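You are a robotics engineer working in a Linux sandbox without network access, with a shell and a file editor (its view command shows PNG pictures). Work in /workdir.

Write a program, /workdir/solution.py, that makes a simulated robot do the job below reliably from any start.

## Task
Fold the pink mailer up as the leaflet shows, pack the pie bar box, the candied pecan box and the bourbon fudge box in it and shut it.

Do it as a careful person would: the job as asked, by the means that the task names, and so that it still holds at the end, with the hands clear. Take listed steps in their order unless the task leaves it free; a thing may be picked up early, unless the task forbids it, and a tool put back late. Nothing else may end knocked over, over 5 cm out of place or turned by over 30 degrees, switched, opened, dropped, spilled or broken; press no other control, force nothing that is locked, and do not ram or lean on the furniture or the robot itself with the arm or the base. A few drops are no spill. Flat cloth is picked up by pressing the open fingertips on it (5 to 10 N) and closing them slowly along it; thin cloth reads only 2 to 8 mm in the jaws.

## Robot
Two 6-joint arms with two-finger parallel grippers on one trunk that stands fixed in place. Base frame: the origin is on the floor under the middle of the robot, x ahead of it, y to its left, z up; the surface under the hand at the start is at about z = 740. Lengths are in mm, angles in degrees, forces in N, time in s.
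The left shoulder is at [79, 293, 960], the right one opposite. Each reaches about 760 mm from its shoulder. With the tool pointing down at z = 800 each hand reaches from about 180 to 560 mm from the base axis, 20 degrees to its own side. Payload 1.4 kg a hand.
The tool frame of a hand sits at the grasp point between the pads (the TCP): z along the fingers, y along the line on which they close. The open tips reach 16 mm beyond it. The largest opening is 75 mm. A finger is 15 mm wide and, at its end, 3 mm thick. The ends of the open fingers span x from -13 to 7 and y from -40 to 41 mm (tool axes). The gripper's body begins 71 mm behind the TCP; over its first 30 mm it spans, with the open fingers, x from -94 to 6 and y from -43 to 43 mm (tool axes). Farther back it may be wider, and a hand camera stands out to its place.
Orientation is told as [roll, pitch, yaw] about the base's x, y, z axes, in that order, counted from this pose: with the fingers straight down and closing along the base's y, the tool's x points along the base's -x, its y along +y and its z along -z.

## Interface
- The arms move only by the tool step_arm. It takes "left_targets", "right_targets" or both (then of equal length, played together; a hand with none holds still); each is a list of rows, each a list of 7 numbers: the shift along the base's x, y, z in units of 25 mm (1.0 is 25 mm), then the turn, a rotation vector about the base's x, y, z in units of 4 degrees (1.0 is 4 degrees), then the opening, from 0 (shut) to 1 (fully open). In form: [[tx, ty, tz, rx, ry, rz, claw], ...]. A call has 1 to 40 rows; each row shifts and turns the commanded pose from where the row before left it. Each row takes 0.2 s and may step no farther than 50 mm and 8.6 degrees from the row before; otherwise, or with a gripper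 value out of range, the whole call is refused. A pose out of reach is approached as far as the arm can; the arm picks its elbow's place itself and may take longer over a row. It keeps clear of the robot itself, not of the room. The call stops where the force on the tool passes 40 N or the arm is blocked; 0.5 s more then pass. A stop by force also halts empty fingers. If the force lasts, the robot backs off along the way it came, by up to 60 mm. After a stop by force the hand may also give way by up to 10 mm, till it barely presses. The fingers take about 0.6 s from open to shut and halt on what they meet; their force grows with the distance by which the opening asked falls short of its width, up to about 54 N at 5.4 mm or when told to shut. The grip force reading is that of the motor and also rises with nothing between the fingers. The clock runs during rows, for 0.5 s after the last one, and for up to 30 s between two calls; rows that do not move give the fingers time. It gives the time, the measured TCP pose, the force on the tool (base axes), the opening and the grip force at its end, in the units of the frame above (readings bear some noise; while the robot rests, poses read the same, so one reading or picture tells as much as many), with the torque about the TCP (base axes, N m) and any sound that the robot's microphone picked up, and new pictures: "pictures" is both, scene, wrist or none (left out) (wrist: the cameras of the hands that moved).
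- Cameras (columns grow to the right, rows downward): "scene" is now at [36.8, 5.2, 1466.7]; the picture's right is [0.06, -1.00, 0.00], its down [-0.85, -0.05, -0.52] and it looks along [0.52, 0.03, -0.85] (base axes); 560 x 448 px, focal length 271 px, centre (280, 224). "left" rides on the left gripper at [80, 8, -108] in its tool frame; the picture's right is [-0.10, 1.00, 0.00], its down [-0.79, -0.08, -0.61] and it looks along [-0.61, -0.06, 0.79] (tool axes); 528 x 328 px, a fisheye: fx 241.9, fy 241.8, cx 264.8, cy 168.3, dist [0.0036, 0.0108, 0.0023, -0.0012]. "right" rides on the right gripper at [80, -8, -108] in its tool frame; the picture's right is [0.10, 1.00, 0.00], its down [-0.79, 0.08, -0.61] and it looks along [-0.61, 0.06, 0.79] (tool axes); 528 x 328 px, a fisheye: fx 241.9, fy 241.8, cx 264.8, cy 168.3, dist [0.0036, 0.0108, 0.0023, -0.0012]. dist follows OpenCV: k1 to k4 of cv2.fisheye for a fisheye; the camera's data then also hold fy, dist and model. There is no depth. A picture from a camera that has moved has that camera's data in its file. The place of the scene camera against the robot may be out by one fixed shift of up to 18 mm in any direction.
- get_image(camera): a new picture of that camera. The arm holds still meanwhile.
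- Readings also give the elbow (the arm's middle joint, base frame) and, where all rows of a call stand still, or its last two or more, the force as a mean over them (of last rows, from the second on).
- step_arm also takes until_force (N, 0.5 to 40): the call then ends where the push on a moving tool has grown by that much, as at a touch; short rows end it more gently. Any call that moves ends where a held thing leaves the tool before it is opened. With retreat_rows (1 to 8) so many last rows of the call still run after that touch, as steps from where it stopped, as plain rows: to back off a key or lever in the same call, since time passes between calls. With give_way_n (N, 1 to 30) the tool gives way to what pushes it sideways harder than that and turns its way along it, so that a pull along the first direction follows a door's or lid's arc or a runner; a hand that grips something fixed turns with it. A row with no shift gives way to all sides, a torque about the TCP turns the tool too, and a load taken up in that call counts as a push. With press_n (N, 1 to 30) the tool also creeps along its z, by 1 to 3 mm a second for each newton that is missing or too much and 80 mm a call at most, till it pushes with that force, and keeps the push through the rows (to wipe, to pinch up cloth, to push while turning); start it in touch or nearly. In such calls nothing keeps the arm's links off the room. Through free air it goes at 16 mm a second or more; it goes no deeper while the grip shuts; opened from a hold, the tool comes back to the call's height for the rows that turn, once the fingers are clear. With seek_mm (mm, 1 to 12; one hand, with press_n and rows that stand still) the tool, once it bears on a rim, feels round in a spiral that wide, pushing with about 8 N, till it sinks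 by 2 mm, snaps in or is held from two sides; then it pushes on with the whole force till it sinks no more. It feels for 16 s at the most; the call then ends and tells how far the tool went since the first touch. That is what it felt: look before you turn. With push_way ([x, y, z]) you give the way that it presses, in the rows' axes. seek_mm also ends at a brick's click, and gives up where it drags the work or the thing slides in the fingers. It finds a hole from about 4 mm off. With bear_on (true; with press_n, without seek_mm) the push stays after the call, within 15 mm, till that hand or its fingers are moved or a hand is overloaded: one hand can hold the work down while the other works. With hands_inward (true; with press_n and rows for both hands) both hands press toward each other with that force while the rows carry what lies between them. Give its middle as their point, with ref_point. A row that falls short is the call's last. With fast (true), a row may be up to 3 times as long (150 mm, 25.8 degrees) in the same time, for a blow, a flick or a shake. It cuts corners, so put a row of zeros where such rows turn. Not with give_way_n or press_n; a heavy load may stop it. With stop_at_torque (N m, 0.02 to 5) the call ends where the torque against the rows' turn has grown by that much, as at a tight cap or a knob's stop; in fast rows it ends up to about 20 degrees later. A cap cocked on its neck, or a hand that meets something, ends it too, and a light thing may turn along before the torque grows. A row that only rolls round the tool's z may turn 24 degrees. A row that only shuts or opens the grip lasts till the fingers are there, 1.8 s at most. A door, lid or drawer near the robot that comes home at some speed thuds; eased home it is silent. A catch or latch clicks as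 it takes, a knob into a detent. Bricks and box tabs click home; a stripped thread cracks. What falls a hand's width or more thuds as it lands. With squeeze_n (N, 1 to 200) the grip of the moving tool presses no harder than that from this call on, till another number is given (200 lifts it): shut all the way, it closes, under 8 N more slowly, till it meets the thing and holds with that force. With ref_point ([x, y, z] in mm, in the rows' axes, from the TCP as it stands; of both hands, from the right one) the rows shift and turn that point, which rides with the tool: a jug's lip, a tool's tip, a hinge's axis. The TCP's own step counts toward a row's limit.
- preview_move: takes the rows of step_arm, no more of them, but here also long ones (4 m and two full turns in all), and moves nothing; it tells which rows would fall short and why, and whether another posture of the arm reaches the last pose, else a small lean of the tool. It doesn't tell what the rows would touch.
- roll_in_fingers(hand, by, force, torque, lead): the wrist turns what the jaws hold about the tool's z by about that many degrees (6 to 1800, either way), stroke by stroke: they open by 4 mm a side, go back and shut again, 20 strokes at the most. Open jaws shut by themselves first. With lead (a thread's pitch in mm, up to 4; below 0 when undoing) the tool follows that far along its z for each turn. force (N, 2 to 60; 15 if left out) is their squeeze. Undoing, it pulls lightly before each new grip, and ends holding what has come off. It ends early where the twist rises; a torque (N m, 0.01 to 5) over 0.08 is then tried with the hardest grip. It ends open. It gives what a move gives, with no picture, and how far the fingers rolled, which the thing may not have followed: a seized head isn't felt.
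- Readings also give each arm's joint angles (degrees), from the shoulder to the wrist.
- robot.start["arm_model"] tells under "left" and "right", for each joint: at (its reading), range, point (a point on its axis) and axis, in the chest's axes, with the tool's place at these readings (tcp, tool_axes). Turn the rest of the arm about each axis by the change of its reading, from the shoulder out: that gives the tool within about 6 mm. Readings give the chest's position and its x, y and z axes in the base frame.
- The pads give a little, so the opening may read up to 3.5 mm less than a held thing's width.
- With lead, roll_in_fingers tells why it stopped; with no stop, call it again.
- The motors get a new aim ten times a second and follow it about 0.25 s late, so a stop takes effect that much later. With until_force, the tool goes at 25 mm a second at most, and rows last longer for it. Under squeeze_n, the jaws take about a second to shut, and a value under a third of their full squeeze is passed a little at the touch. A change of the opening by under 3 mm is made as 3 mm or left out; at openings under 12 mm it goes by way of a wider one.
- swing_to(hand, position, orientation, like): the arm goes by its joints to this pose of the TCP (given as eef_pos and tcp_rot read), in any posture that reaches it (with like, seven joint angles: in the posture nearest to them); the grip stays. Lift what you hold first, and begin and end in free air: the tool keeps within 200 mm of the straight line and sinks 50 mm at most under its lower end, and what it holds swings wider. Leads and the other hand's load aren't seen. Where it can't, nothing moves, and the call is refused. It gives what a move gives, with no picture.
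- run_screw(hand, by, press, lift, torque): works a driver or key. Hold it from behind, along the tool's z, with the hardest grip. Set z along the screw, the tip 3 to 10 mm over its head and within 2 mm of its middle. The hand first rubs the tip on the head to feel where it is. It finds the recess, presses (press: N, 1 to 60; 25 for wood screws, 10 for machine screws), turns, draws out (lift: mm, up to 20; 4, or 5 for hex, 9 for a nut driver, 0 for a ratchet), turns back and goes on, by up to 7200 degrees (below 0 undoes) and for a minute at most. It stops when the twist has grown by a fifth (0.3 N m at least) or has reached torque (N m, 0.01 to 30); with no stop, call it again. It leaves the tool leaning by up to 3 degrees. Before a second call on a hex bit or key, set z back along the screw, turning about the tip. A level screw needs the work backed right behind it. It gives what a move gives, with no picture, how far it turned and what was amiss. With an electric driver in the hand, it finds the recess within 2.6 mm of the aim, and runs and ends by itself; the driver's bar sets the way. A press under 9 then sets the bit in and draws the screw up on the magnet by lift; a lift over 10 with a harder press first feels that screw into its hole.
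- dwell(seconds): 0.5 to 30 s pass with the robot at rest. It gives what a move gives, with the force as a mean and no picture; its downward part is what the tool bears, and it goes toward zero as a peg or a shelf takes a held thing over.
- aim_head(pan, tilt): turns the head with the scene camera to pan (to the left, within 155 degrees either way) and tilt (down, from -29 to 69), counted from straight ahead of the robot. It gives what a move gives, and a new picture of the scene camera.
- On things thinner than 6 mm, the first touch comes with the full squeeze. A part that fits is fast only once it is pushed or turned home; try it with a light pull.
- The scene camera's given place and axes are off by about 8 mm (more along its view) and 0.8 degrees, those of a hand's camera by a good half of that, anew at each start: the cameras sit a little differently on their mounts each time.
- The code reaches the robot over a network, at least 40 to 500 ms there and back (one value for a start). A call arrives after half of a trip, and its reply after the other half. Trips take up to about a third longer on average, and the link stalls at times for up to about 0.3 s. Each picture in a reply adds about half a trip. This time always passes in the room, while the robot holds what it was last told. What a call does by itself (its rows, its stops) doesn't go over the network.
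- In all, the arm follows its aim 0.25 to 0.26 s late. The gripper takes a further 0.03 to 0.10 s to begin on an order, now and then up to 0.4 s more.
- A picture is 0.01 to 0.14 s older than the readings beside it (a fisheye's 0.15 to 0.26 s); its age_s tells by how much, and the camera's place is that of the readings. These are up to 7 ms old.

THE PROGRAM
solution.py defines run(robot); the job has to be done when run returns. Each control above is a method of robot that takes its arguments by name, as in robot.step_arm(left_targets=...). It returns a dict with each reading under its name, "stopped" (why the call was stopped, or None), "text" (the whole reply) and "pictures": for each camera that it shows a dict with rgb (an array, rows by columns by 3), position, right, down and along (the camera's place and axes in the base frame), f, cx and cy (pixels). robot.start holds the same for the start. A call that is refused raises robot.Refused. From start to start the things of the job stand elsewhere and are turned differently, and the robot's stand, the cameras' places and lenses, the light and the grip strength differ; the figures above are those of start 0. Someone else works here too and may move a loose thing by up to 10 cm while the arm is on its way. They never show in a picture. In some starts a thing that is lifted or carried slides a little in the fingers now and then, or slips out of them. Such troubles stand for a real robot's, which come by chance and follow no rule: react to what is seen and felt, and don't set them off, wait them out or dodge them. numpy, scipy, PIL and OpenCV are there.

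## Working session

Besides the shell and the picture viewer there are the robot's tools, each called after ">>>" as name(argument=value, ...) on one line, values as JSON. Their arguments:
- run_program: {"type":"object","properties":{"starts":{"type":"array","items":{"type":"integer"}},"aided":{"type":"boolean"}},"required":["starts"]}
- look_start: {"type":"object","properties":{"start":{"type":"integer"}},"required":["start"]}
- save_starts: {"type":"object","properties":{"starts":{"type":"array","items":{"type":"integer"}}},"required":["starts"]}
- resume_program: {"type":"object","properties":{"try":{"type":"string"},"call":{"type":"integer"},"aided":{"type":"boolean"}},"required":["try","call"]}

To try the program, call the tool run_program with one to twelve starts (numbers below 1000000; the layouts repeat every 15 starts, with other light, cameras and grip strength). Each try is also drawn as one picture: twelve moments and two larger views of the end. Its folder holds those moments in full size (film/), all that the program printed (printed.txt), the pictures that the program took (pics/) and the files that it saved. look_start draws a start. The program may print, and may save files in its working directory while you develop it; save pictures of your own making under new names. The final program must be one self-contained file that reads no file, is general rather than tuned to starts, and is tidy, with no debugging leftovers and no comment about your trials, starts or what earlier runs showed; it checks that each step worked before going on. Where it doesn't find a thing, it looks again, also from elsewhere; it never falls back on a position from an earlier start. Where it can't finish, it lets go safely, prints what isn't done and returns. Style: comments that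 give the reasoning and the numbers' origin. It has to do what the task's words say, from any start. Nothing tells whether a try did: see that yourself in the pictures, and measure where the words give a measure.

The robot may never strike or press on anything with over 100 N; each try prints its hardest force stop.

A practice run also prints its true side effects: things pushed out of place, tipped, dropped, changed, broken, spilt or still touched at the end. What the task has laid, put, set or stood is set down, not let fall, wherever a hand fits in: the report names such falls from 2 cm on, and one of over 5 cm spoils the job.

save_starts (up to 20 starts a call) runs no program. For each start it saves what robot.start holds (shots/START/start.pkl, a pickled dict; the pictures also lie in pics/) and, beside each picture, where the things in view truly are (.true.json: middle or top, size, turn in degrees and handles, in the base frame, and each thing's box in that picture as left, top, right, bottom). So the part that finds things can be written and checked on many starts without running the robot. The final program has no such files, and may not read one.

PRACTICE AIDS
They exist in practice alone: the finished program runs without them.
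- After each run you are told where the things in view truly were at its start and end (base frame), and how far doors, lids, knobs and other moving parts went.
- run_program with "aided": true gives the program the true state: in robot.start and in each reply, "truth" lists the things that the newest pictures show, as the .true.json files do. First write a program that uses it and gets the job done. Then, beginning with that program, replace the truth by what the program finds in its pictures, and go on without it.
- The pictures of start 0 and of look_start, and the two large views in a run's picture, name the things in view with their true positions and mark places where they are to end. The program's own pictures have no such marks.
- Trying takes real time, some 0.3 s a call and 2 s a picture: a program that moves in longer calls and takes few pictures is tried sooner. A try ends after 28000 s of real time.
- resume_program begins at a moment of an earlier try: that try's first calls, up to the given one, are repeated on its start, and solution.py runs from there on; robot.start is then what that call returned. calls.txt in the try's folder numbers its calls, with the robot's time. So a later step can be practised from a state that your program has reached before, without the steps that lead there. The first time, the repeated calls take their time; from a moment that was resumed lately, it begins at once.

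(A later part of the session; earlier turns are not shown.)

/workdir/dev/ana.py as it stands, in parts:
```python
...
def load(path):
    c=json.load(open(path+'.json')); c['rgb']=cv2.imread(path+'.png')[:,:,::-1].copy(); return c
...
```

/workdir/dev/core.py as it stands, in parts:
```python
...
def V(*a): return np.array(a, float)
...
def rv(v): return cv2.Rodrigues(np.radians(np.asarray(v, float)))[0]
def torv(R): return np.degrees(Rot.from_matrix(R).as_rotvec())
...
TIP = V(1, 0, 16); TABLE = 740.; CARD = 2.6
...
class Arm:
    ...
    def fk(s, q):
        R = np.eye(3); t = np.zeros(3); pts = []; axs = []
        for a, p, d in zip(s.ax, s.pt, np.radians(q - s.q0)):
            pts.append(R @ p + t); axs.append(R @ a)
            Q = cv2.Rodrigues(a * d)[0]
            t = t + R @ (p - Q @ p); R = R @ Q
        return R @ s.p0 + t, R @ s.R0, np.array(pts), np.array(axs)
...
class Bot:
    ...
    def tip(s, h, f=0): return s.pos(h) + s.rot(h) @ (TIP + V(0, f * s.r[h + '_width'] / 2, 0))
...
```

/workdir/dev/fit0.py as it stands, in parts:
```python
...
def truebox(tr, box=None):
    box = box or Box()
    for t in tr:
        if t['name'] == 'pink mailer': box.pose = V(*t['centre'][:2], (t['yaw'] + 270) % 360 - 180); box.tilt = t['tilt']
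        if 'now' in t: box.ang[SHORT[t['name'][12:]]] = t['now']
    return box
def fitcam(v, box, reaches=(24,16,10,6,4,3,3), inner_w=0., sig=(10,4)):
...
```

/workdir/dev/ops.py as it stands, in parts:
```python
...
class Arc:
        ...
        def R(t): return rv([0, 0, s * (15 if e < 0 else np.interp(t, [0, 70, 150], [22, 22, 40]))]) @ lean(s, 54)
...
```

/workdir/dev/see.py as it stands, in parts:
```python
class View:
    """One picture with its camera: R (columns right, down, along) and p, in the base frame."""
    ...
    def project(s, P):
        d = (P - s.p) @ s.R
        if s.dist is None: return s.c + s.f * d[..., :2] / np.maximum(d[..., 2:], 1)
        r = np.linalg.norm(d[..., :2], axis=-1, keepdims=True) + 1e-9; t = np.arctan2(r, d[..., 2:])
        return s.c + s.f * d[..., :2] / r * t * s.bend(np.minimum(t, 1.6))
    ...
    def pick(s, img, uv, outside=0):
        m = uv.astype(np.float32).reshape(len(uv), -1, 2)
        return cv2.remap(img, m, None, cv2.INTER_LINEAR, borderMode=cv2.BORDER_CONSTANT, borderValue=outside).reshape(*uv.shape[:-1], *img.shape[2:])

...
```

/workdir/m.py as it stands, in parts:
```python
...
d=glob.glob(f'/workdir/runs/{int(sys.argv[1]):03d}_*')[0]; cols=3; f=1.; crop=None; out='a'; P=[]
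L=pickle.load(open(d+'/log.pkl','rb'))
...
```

```bash
cd /workdir && cat dev/dry.py; cat tmp/f3.py; ls shots shots/0 shots/0/pics | head -40; ls runs | tail -12
```

```text
# dry run: python3 dev/dry.py START [log.pkl call]  -- ideal arms, reports reach, arm-arm, plate and card clearance
import sys, pickle, numpy as np, cv2
from scipy.spatial import cKDTree
ns = {}; exec(open('solution.py').read(), ns)
V, rv, rpy, torpy, Arm, PANELS = (ns[k] for k in 'V rv rpy torpy Arm PANELS'.split())
def boxpts(lo, hi, st=8):
    g = np.stack(np.meshgrid(*[np.linspace(a, b, max(2, int((b - a) / st) + 1)) for a, b in zip(lo, hi)], indexing='ij'), -1).reshape(-1, 3)
    return g[((g == lo) | (g == hi)).any(1)]
def cyl(a, b, r, st=9):
    a, b = V(*a), V(*b); d = (b - a) / np.linalg.norm(b - a); e = np.cross(d, [.3, .5, .8]); e /= np.linalg.norm(e); f = np.cross(d, e)
    t = np.linspace(0, 2 * np.pi, int(2 * np.pi * r / st), endpoint=False)
    ring = r * (np.cos(t)[:, None] * e + np.sin(t)[:, None] * f)
    return np.vstack([p + ring for p in np.linspace(a, b, max(2, int(np.linalg.norm(b - a) / st)))])
def finger(d0, d1):
    o = []
    for d in np.arange(d0, d1, 3.5):
        th = np.interp(d, [0, 25, 50, 70], [2, 12, 25, 27]); x0 = np.interp(d, [0, 50, 68], [-5, -55, -94])
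        o += [(x, y, 16 - d) for x in np.linspace(x0, 8, int((8 - x0) / 4) + 2) for y in (0, th)] + [(x, y, 16 - d) for x in (x0, 8) for y in np.linspace(0, th, int(th / 4) + 2)]
    return np.array(o)
FT, FM = finger(0, 18), finger(18, 70); CAR = boxpts((-94, 0, -66), (10, 27, -54), 5)
BODY = np.vstack([boxpts((-94, -43, -86), (10, 43, -56), 5), cyl((-44, 0, -86), (-44, 0, -190), 30, 5)])
def parts(h, A, q, w):
    p, R, pts, axs = A.fk(q); cy = 8 if h == 'left' else -8
    two = lambda P: np.vstack([P + (0, w / 2, 0), P * (1, -1, 1) - (0, w / 2, 0)])
    o = {'tip': two(FT), 'finger': two(FM), 'body': np.vstack([two(CAR), BODY]), 'cam': np.vstack([boxpts((70, cy - 14, -136), (102, cy + 14, -106), 5), cyl((-14, 0, -124), (75, cy, -122), 5, 5)])}
    o = {k: v @ R.T + p for k, v in o.items()}
    a = axs[4] * np.sign(axs[4] @ (pts[4] - pts[3])); c = pts[4] - a * ((pts[4] - pts[3]) @ a)
    o['wrist'] = np.vstack([cyl(c + 35 * a, c + 100 * a, 32), cyl(pts[3] - 40 * axs[3], pts[3] + 40 * axs[3], 36), cyl(pts[3], c + 50 * a, 25)])
    o['arm'] = cyl(pts[2], pts[3], 38, 14)
    return o
NEAR = 12
def panel_dist(box, P):
    out = {}; L = (P - box.W(0, 0, 0)) @ box.Z
    for k, (R, t) in box.frames().items():
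        Q = (L - t) @ R; near = abs(Q[:, 2]) < NEAR
        if not near.any(): continue
        Q = Q[near]; poly = np.array(PANELS[k][3], float); a = poly; b = np.roll(poly, -1, 0); e = b - a
        u = np.clip(((Q[:, None, :2] - a) * e).sum(-1) / (e * e).sum(-1), 0, 1); d = np.linalg.norm(Q[:, None, :2] - a - u[..., None] * e, axis=-1).min(1)
        y = Q[:, None, 1]; cr = ((a[:, 1] > y) != (b[:, 1] > y)) & (Q[:, None, 0] < a[:, 0] + (y - a[:, 1]) / (e[:, 1] + 1e-9) * e[:, 0])
        d[cr.sum(1) % 2 == 1] = 0; out[k] = np.hypot(d, Q[:, 2]).min()
    return out
class Fake:
    dry = True
    class Refused(Exception): pass
    def __init__(s, st):
        s.start = st; s.r = dict(st); s.A = {h: Arm(st, h) for h in ('left', 'right')}; s.t = 0; s.last = {}
        s.c = {h: [V(*st[h + '_eef_pos']), rpy(*st[h + '_tcp_rot']), np.array(st[h + '_joint angles'])[s.A[h].use], st[h + '_width']] for h in s.A}
    def step_arm(s, **kw):
        rows = {h: kw[h + '_targets'] for h in s.A if h + '_targets' in kw}; msg = {}
        def rep(k, v, i):
            if k not in msg or v < msg[k][0]: msg[k] = (v, i)
        n = len(next(iter(rows.values()))); s.t += .2 * n + .8
        for i in range(n):
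            if i < len(kw.get('angs', [])): s.bot.box.ang.update(kw['angs'][i])
            for h, r in rows.items():
                c = s.c[h]; r = np.array(r[i]); assert np.linalg.norm(r[:3]) <= 2 and np.linalg.norm(r[3:6]) <= 2.15
                c[0] = c[0] + 25 * r[:3]; c[1] = rv(4 * r[3:6]) @ c[1]; c[3] = 75 * r[6]; c[2], e = s.A[h].ik(c[0], c[1], c[2])
                if e > 1: rep(h[0] + ' REACH', -e, f'{i} q={c[2].round()}')
                m = np.minimum(c[2] - s.A[h].lim[:, 0], s.A[h].lim[:, 1] - c[2]) - V(0, 0, 15, 0, 0, 0)
                if m.min() < 5: rep(f'{h[0]} lim{m.argmin()}={s.c[h][2][m.argmin()] // 20 * 20:.0f}', m.min(), i)
            P = {h: parts(h, s.A[h], s.c[h][2], s.c[h][3]) for h in s.A}
            al = {h: np.vstack(list(P[h].values()))[::3] for h in P}
            d = cKDTree(al['left']).query(al['right'], distance_upper_bound=40)[0].min()
            if d < 30:
                d, k = min((cKDTree(P['left'][a][::2]).query(P['right'][c][::2], distance_upper_bound=40)[0].min(), a + '/' + c) for a in P['left'] for c in P['right']); rep('ARMS ' + k, d, i)
            for h in s.A:
                Q = al[h]; d = np.linalg.norm(np.maximum(0, np.c_[Q[:, 0] - 160, abs(Q[:, 1]) - 400, abs(Q[:, 2] - 870) - 25]), axis=1).min()
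                if d < 20: rep(h[0] + ' PLATE', d, i)
                for k, Q in P[h].items():
                    if k != 'tip':
                        if k != 'finger' and Q[:, 2].min() < 750: rep(f'{h[0]} {k}-table', Q[:, 2].min() - 740, i)
                    if hasattr(s.bot, 'box') and not getattr(s.bot, 'blind', 0):
                        for pn, d in panel_dist(s.bot.box, Q).items():
                            if d < (3 if k in ('tip', 'finger') else 8) and not (k == 'tip' and Q[:, 2].min() < 747 or k in ('tip', 'finger') and pn in getattr(s.bot, 'touching', ())): rep(f'{h[0]} {k}-{pn}', d, i)
        new = {k: v for k, v in msg.items() if s.last.get(k, (99,))[0] > v[0] + .5}; s.last = msg
        if new: print('  !', s.bot.n + 1, s.bot.tag, '; '.join(f'{k} {v:.0f}@{i}' for k, (v, i) in new.items()), f'/{n}')
        if any('REACH' in k and v < -8 for k, (v, i) in msg.items()): sys.exit()
        r = dict(s.r); r['text'] = ''; r['stopped'] = None
        for h in s.A:
            p, R, q, w = s.c[h]; r[h + '_eef_pos'] = p; r[h + '_tcp_rot'] = torpy(R); r[h + '_width'] = w; r[h + '_joint angles'] = np.insert(q, 2, 0); r[h + '_ft_force'] = V(0, 0, 0)
        s.r = r; return r
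    def get_image(s, camera): return {'pictures': {}}
    def dwell(s, seconds): return s.r
    def aim_head(s, **k): return s.r
if __name__ == '__main__':
    import json
    st = pickle.load(open(f'shots/{sys.argv[1]}/start.pkl', 'rb'))
    st['truth'] = json.load(open(f'shots/{sys.argv[1]}/pics/000_scene.true.json'))['things']
    if len(sys.argv) > 2:
        import glob
        for r in pickle.load(open(glob.glob(f'runs/{int(sys.argv[2]):03d}_*')[0] + '/log.pkl', 'rb')):
            if r['n'] <= int(sys.argv[3]) and 'left_eef_pos' in r:
                tr = {t['name']: t for t in st['truth'] + r.get('truth', [])}; st.update(r); st['truth'] = list(tr.values())
    f = Fake(st); ns['run'](f); print('time', round(f.t))
exec(open('dev/fit0.py').read())
import sys
out={}
for s in (10,4,12,0):
    st=pickle.load(open(f'shots/{s}/start.pkl','rb')); L=pickle.load(open(f'runs/071_start{s}/log.pkl','rb')); box=Box()
    for r in L:
        truebox(r.get('truth',[]),box)
        for h in SIDE:
            if h not in r['pictures']: continue
            v=View(r['pictures'][h]); p0,Rr=v.p.copy(),v.R.copy()
            v.hidden|=cv2.dilate(cv2.morphologyEx((v.rgb[...,0]<75).astype(np.uint8),cv2.MORPH_OPEN,np.ones((5,5))),np.ones((7,7)))
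            f=fitcam(v,box,sig=(15,6))
            if f and f['good']>.7 and f['n']>60:
                f.update(p=p0,R=Rr,q=np.array(r[h+'_joint angles']),F=np.array(r[h+'_ft_force']),T=np.array(r[h+'_ft_torque']),tag=r['tag'],call=r['n'],tcp=np.array(r[h+'_eef_pos']),rot=rpy(*r[h+'_tcp_rot']),cmd=r['cmd'][h])
                out.setdefault((s,h),[]).append(f)
pickle.dump(out,open('tmp/cal.pkl','wb'))
for k,F in out.items():
    print(k,len(F),np.mean([f['good'] for f in F]).round(2),'dp',np.mean([f['dp'] for f in F],0),np.std([f['dp'] for f in F],0),'dr',np.mean([f['dr'] for f in F],0),np.std([f['dr'] for f in F],0))
for f in out[10,'left'][-22:]:
    tip=f['tcp']+f['rot']@TIP; e=f['dp']+np.cross(np.radians(f['dr']),tip-f['p'])
    print(f['call'],f['tag'],f['n'],round(f['good'],2),f['F'],f['dp'],f['dr'],'tip',tip-V(0,0,740),e, np.sqrt(np.diag(np.linalg.inv(f['H']))))
shots:
0
1
10
11
12
13
14
2
3
4
5
6
7
8
9

shots/0:
pics
start.pkl

shots/0/pics:
000_left.json
000_left.png
000_left.true.json
000_right.json
000_right.png
000_right.true.json
000_scene.json
000_scene.png
000_scene.true.json
063_start10
064_start10
065_start10
066_start10
067_start10
068_start10
069_start10
070_start10
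071_start0
071_start10
071_start12
071_start4
```

```bash
cd /workdir && cat > tmp/g1.py <<'E'
exec(open('dev/fit0.py').read())
D=pickle.load(open('tmp/cal.pkl','rb'))
def feats(A,f):
    q=f['q'][A.use]; p,R,pts,axs=A.fk(q); c=f['p']
    Jq=np.vstack([np.radians(np.cross(axs,c-pts)).T,axs.T])
    Jm=np.zeros((6,6)); Jm[:3,:3]=f['rot']; Jm[3:,3:]=f['rot']
    com=p+R@V(-35,0,-110); g=V(0,0,-1)
    lev=lambda x,j0: np.r_[(np.cross(axs,x-pts)@g)[:j0],np.zeros(6-j0)]/100
    tauF=(np.cross(axs,(p-pts)/1000)@f['F']+axs@f['T'])
    return Jq,Jm,lev(com,6),lev(pts[3],3),lev(pts[2],2),tauF,q
def fit(mode,verbose=False):
    keys=list(D); rows=[]; n0=12*len(keys); extra=[]
    for i,k in enumerate(keys):
        st=pickle.load(open(f'shots/{k[0]}/start.pkl','rb')); A=Arm(st,k[1])
        for f in D[k]:
            Jq,Jm,l6,l3,l2,tF,q=feats(A,f); X=np.zeros((6,n0)); X[:,12*i:12*i+6]=Jq; X[:,12*i+6:12*i+12]=Jm; E=[]
            if 'g' in mode: E+= [Jq[:,j]*l6[j] for j in range(1,6)]
            if 'F' in mode: E+= [Jq[:,j]*tF[j] for j in range(6)]
            if 's' in mode: E+= [Jq[:,j]*np.tanh(l6[j]*8) for j in range(3,6)]
            if 'q' in mode:
                for ii in range(len(keys)): E+=[Jq[:,j]*(q[j]-A.q0[j])/60*(ii==i) for j in range(6)]
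            if E: X=np.c_[X,np.array(E).T]
            W=np.linalg.inv(np.linalg.inv(f['H'])+np.diag([.3]*3+[.03]*3))
            rows.append((k,X,np.r_[f['dp'],f['dr']],W,f))
    n=rows[0][1].shape[1]; P=np.r_[np.tile(np.r_[[1/3**2]*6,[1/4**2]*3,[1/.6**2]*3],len(keys)),np.full(n-n0,1/2**2)]
    w=np.ones(len(rows))
    for it in range(5):
        H=np.diag(P)+sum(wi*X.T@W@X for wi,(k,X,y,W,f) in zip(w,rows)); x=np.linalg.solve(H,sum(wi*X.T@W@y for wi,(k,X,y,W,f) in zip(w,rows)))
        chi=np.array([(y-X@x)@W@(y-X@x) for k,X,y,W,f in rows]); w=1/(1+chi/30)
    res=np.array([y-X@x for k,X,y,W,f in rows]); tip=np.array([r[:3]+np.cross(np.radians(r[3:]),f['tcp']+f['rot']@TIP-f['p']) for r,(k,X,y,W,f) in zip(res,rows)])
    pose=np.array([r[4]['tag']=='pose' for r in rows])
    np.set_printoptions(precision=2)
    print(mode,'chi',np.median(chi).round(1),'res',np.median(abs(res),0)*1.5,'tip pose',np.median(abs(tip[pose]),0)*1.5,'load',np.median(abs(tip[~pose]),0)*1.5, x[n0:n0+14])
    if verbose:
        for i,k in enumerate(keys): print('  ',k,x[12*i:12*i+12], np.sqrt(np.diag(np.linalg.inv(H)))[12*i:12*i+12] if i==0 else '')
    return rows,x,res
for m in ('','g','F','gF','gFs','gFq'): fit(m,m in('gF',))
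E
python3 tmp/g1.py
```

```text
 chi 10.8 res [1.61 1.55 1.94 0.3  0.24 0.26] tip pose [1.9  1.76 2.09] load [1.59 1.67 2.85] []
g chi 7.7 res [1.22 1.64 1.5  0.32 0.3  0.25] tip pose [1.39 1.95 1.47] load [1.41 1.4  2.01] [-0.01  0.77  0.1  -0.52 -4.08]
F chi 4.8 res [1.27 1.4  1.15 0.2  0.24 0.24] tip pose [1.54 1.86 1.52] load [1.04 0.95 0.84] [0.15 0.08 0.03 0.03 0.33 0.62]
gF chi 4.5 res [1.08 1.45 1.07 0.19 0.24 0.23] tip pose [1.14 1.83 1.34] load [1.15 0.99 0.69] [ 0.01  0.28  0.5  -0.13 -0.23  0.15  0.07  0.    0.07  0.32  0.64]
   (10, 'left') [-0.71  0.64 -0.95  0.71  0.51  3.47 -0.69 -0.55 -1.55  0.25 -0.06 -0.08] [0.06 0.15 0.16 0.13 0.09 0.56 0.41 1.25 0.45 0.08 0.07 0.56]
   (10, 'right') [-0.34  0.74 -1.65  1.96  0.24 -1.64  0.65  1.06 -0.93  0.04 -0.09 -0.16] 
   (4, 'left') [ 0.27  0.48 -1.07  0.54  1.38 -1.37  0.1   3.62 -2.21 -0.3   0.01 -0.11] 
   (4, 'right') [ 0.13  0.71 -1.39  0.74  1.26 -2.26 -9.55 -0.27  5.78  0.45 -0.06 -0.05] 
   (12, 'left') [ 0.73  0.61 -1.28 -0.37  0.89 -4.09 -0.38  3.34  0.48 -0.27 -0.79  0.04] 
   (12, 'right') [-0.85 -0.37  0.39 -1.67 -2.18 -1.43  4.33  2.98 -2.14 -0.08 -0.21 -0.17] 
   (0, 'left') [-2.18  1.48 -2.63  4.08 -1.96 -2.44 -1.23 -0.6   6.38 -0.14  0.11  0.21] 
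   (0, 'right') [-0.35 -0.18 -0.22  0.36  0.51  2.44 -3.57  3.38  4.62  0.03  0.47 -0.05] 
gFs chi 4.5 res [1.08 1.45 1.06 0.19 0.24 0.23] tip pose [1.18 1.84 1.32] load [1.14 0.99 0.69] [ 0.    0.28  0.47 -0.83  0.16  0.15  0.08  0.    0.07  0.31  0.64  0.06  0.22 -0.05]
gFq chi 3.6 res [1.14 1.31 0.81 0.19 0.21 0.23] tip pose [1.15 1.4  1.1 ] load [0.96 1.01 0.51] [ 0.08  0.45 -0.46 -0.31 -1.3   0.15  0.05  0.01  0.07  0.31  0.67 -0.5  -0.38 -0.12]
```

```bash
cd /workdir && cat >> tmp/g1.py <<'E'
print()
rows,x,res=fit('gF'); keys=list(D); n0=12*len(keys)
for i,k in enumerate(keys):
    st=pickle.load(open(f'shots/{k[0]}/start.pkl','rb')); A=Arm(st,k[1]); o=[]; o0=[]
    for (kk,X,y,W,f) in rows:
        if kk!=k or f['tag']!='load': continue
        xx=x.copy(); xx[12*i+6:12*i+12]=0; d=X@xx; tip=f['tcp']+f['rot']@TIP
        t=tip+d[:3]+np.cross(np.radians(d[3:]),tip-f['p']); o.append(t[2]-742.6); o0.append(tip[2]-742.6)
    np.set_printoptions(precision=1); print(k,'cal',np.array(o),' raw %.1f'%np.mean(o0))
# residual by direction of last joint motion (backlash)
E
sed -i "s/^for m in .*//" tmp/g1.py; python3 tmp/g1.py; ./m.py 71 5l 6r 30l c=3 f=.8 2>&1 | tail -1; python3 - <<'E'
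import pickle
st=pickle.load(open('/workdir/shots/10/start.pkl','rb'))
import numpy as np
np.set_printoptions(precision=1,suppress=True,linewidth=200)
m=st['arm_model']['left']
for k in m: print(k,np.array(m[k]).round(2).tolist())
print({k:(v if k!='rgb' else v.shape) for k,v in st['pictures']['left'].items()})
print([k for k in st])
E
```

```text
gF chi 4.5 res [1.08 1.45 1.07 0.19 0.24 0.23] tip pose [1.14 1.83 1.34] load [1.15 0.99 0.69] [ 0.01  0.28  0.5  -0.13 -0.23  0.15  0.07  0.    0.07  0.32  0.64]
(10, 'left') cal [ 0.8  1.3  1.2  1.4  0.7  0.9  1.   0.5  0.7  0.1  0.3  0.6 -0.  -0.   0.5  0.5]  raw 1.0
(10, 'right') cal [1.3 1.9 2.3 2.8 1.1 2.3 2.  1.4 1.7 1.8 1.9 2.  0.5 2.1 2.  1.6]  raw 2.1
(4, 'left') cal [1.2 2.2 1.6 1.6 1.6 1.6 2.3 1.  1.2 1.2 1.5 1.1 0.3 1.2 1.3 0.9]  raw 2.3
(4, 'right') cal [1.9 2.5 2.3 2.2 0.9 2.3 1.9 1.8 1.1 1.2 1.6 1.5 0.4 1.9 1.1 0.8]  raw 2.8
(12, 'left') cal [0.7 0.7 1.7 1.  0.9 1.  1.  1.2 2.4 1.8 2.1 2.  0.8 1.9 2.5 2. ]  raw 2.2
(12, 'right') cal [1.  1.2 1.6 1.5 1.4 1.5 1.8 0.9 3.4 0.6 1.4 1.3 0.4 1.2 0.8 2.4]  raw -2.5
(0, 'left') cal [2.2 2.1 2.3 2.7 1.1 1.6 2.7 2.1 1.5 1.3 1.2 1.8 0.5 1.  1.6 1.4]  raw 3.1
(0, 'right') cal [1.5 2.2 2.1 2.  1.4 2.1 1.8 1.8 1.7 1.4 1.5 1.8 0.7 1.6 1.4 1.6]  raw -0.5
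at [16.55, 14.17, 0.0, 94.77, 70.88, 89.52, 16.35]
range [[-148.0, 173.0], [-88.0, 118.0], [0.0, 0.0], [2.0, 175.0], [-88.0, 88.0], [2.0, 178.0], [-118.0, 118.0]]
point [[60.0, 300.0, -40.9], [79.2, 294.3, 0.0], [79.2, 294.3, 0.0], [141.1, 275.9, 256.0], [381.9, 204.3, 233.2], [420.0, 193.0, 159.3], [382.2, 203.9, 123.9]]
axis [[0.0, 0.0, -1.0], [0.28, 0.96, 0.0], [0.0, 0.0, 0.0], [0.28, 0.96, 0.0], [0.28, 0.96, 0.0], [0.96, -0.28, 0.0], [-0.0, 0.01, 1.0]]Traceback (most recent call last):
  File "<stdin>", line 6, in <module>
numpy._core._exceptions._UFuncOutputCastingError: Cannot cast ufunc 'multiply' output from dtype('float64') to dtype('bool') with casting rule 'same_kind'
```

```bash
cd /workdir
python3 - <<'E'
import pickle,glob
for r in (27,31,40,41,43,49,56,59,60,63,66,70):
    d=glob.glob(f'runs/{r:03d}_*')[0]; L=pickle.load(open(d+'/log.pkl','rb'))
    print(r,L[0]['n'],L[-1]['n'],[ (x['n'],x['tag']) for x in L if 'scene' in (x.get('pictures') or {})][-4:])
E
./m.py 41 51s 90sl c=3 crop=100,90,460,330; cp tmp/a.png tmp/b.png; ./m.py 63 180sl 193s c=3 crop=100,90,460,330; python3 -c "
import cv2,numpy as np
a=cv2.imread('/workdir/tmp/b.png');b=cv2.imread('/workdir/tmp/a.png');cv2.imwrite('/workdir/tmp/a.png',np.vstack([a,b]))"
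```

```text
27 10 44 [(36, 'crank'), (37, 'back'), (43, 'crank'), (44, 'back')]
31 45 81 [(78, 'Rbe'), (79, 'Rbe'), (80, 'back'), (81, '')]
40 10 50 [(42, 'press'), (43, 'back'), (44, 'via'), (50, 'crank')]
41 28 111 [(105, 'back'), (108, 'lift'), (109, 'let go'), (111, 'raise')]
43 110 115 [(112, 'roll'), (113, 'roll'), (114, 'roll'), (115, 'roll')]
49 126 135 [(126, 'lid back'), (127, 'lid back'), (128, 'off')]
56 133 153 [(150, 'roll'), (151, 'roll'), (152, 'roll'), (153, 'off')]
59 156 159 [(159, 'off')]
60 159 186 [(183, 'Rwing'), (184, 'Rwing'), (185, 'back'), (186, 'via')]
63 171 193 [(189, 'Rwing'), (190, 'Rwing'), (192, 'back'), (193, 'via')]
66 194 221 [(218, 'lower'), (219, 'open'), (220, 'out'), (221, 'via')]
70 222 238 [(235, 'shut'), (236, 'close'), (237, 'close'), (238, 'off')]
```

View /workdir/tmp/a.png

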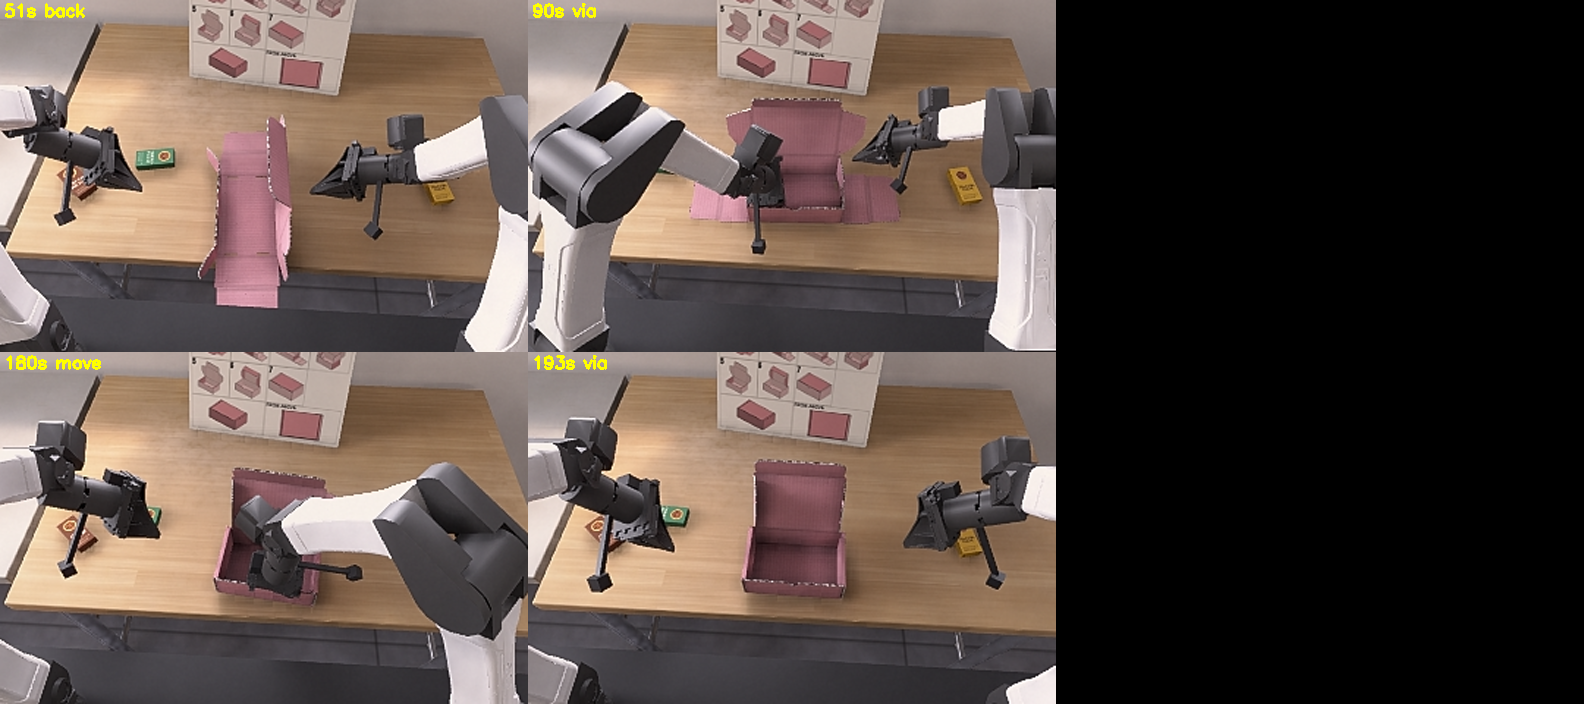

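```bash
cd /workdir && cat > tmp/g2.py <<'E'
exec(open('dev/fit0.py').read())
np.set_printoptions(precision=2)
ims=[]
for s in range(15):
    st=pickle.load(open(f'shots/{s}/start.pkl','rb')); T=json.load(open(f'shots/{s}/pics/000_scene.true.json'))['things']
    v=View(st['pictures']['scene']); box=truebox(T); fitcam(v,box)
    g=np.stack(np.meshgrid(np.arange(300,640,6.),np.arange(-480,480,6.),[740.],indexing='ij'),-1)[:,:,0]
    c=v.pick(v.log,v.project(g)).reshape(-1,3); wood=np.median(c[(c[:,0]-c[:,2]>.15)&((c[:,0]+c[:,2])/2-c[:,1]<.05)],0)
    f=lambda c:np.array([c[1],c[0]-c[1],c[1]-c[2]])
    o=f'{s} wood{f(wood)}'
    for t in sorted(T,key=lambda t:t['name']):
        if t['name'].endswith(' box'):
            P=V(*t['centre'][:2],760)+np.stack(np.meshgrid(np.linspace(-17,17,6),np.linspace(-38,38,12),[0]),-1)[:,:,0]@rv([0,0,t['yaw']]).T
            c=np.median(v.pick(v.log,v.project(P)).reshape(-1,3),0); o+=f" {t['name'][:3]}{f(c-wood)}({t['centre'][0]:.0f},{t['centre'][1]:.0f},{t['yaw']:.0f})"
    print(o)
    if s in (1,4,5,7,13,14): ims.append(v.rgb[40:360,40:520,::-1])
cv2.imwrite('tmp/a.png',np.vstack([np.hstack(ims[:3]),np.hstack(ims[3:])]))
D=pickle.load(open('tmp/cal.pkl','rb'))
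for k,F in D.items():
    e=np.array([np.r_[f['tcp']+f['rot']@TIP-f['cmd'][0]-f['cmd'][1]@TIP,torv(f['rot']@f['cmd'][1].T)] for f in F if f['tag']=='pose']); print(k,e.mean(0),e.std(0))
E
python3 tmp/g2.py
```

```text
0 wood[4.95 0.17 0.21] bou[-0.07  0.07  0.73](421,-357,-54) can[ 0.38 -0.33 -0.06](342,393,-176) pie[-1.22 -0.11 -0.27](590,273,-43)
1 wood[5.05 0.23 0.27] bou[0.15 0.04 0.64](318,-193,99) can[ 0.26 -0.33 -0.07](369,318,156) pie[-0.02  0.06 -0.13](444,466,-123)
2 wood[5.48 0.1  0.18] bou[-1.35 -0.05 -0.19](596,-369,130) can[-0.23 -0.27 -0.07](446,277,151) pie[-0.24  0.08  0.05](298,241,-110)
3 wood[5.31 0.11 0.11] bou[ 0.12 -0.    0.55](289,-182,113) can[-1.2  -0.07 -0.15](505,542,-119) pie[-0.2   0.08 -0.12](598,341,-14)
4 wood[5.23 0.12 0.17] bou[-0.01  0.04  0.43](528,-297,78) can[ 0.16 -0.31 -0.  ](382,495,92) pie[-0.12  0.08 -0.07](386,239,-38)
5 wood[5.11 0.18 0.21] bou[0.11 0.05 0.59](423,-327,-136) can[-1.06 -0.1  -0.2 ](618,373,65) pie[-0.46  0.   -0.12](444,399,-75)
6 wood[4.95 0.15 0.21] bou[0.05 0.04 0.68](305,-387,-121) can[ 0.29 -0.27 -0.11](474,373,-135) pie[ 0.09  0.05 -0.16](303,427,164)
7 wood[4.77 0.19 0.23] bou[ 0.49 -0.15 -0.23](612,-178,111) can[-1.07 -0.12 -0.2 ](604,510,-102) pie[ 0.2   0.13 -0.04](289,406,-24)
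8 wood[5.1  0.2  0.25] bou[0.1  0.06 0.73](277,-392,-134) can[-0.85 -0.26 -0.26](506,309,3) pie[-0.26  0.06 -0.15](237,274,157)
9 wood[5.21 0.09 0.09] bou[0.09 0.04 0.44](409,-345,44) can[-0.02 -0.35 -0.01](476,441,-13) pie[-0.31  0.13 -0.08](375,321,17)
10 wood[4.89 0.21 0.24] bou[0.   0.06 0.53](488,-385,-78) can[-0.24 -0.17 -0.07](526,282,-170) pie[-0.05  0.13 -0.02](452,451,-39)
11 wood[5.28 0.09 0.12] bou[ 0.14 -0.11 -0.17](499,-405,1) can[-0.41 -0.22 -0.07](571,464,81) pie[-0.21  0.11 -0.03](402,491,166)
12 wood[5.19 0.13 0.13] bou[0.06 0.05 0.47](426,-349,167) can[-1.32 -0.13 -0.2 ](537,256,6) pie[-0.31  0.12 -0.04](307,307,-144)
13 wood[5.18 0.15 0.14] bou[-0.09  0.06  0.59](503,-201,48) can[-0.03 -0.26 -0.01](692,342,9) pie[-0.14  0.09 -0.03](409,417,73)
14 wood[5.18 0.11 0.12] bou[0.11 0.04 0.53](378,-222,52) can[-0.48 -0.18 -0.26](496,393,-5) pie[-0.27  0.11 -0.05](312,320,22)
(10, 'left') [-0.63  0.53  0.57 -0.07 -0.12 -0.03] [1.29 1.3  1.39 0.37 0.25 0.26]
(10, 'right') [-1.21 -0.83  0.57 -0.05  0.05 -0.01] [1.14 1.69 1.09 0.32 0.31 0.36]
(4, 'left') [-0.31  0.27  0.89 -0.1  -0.1  -0.16] [1.37 1.56 1.41 0.33 0.3  0.24]
(4, 'right') [-0.03  0.83  0.66 -0.04  0.09  0.02] [1.56 1.64 1.64 0.3  0.34 0.27]
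(12, 'left') [ 0.55 -1.18  2.02 -0.08 -0.03 -0.06] [1.29 1.76 1.5  0.34 0.3  0.27]
(12, 'right') [-1.17  0.86  0.54 -0.13  0.05  0.09] [1.34 1.64 1.38 0.3  0.25 0.26]
(0, 'left') [-0.03 -0.33  0.12 -0.04 -0.04 -0.09] [0.76 0.99 1.11 0.28 0.31 0.25]
(0, 'right') [-1.04  0.35 -0.48 -0.03  0.08  0.13] [0.91 1.3  1.08 0.35 0.31 0.26]
```

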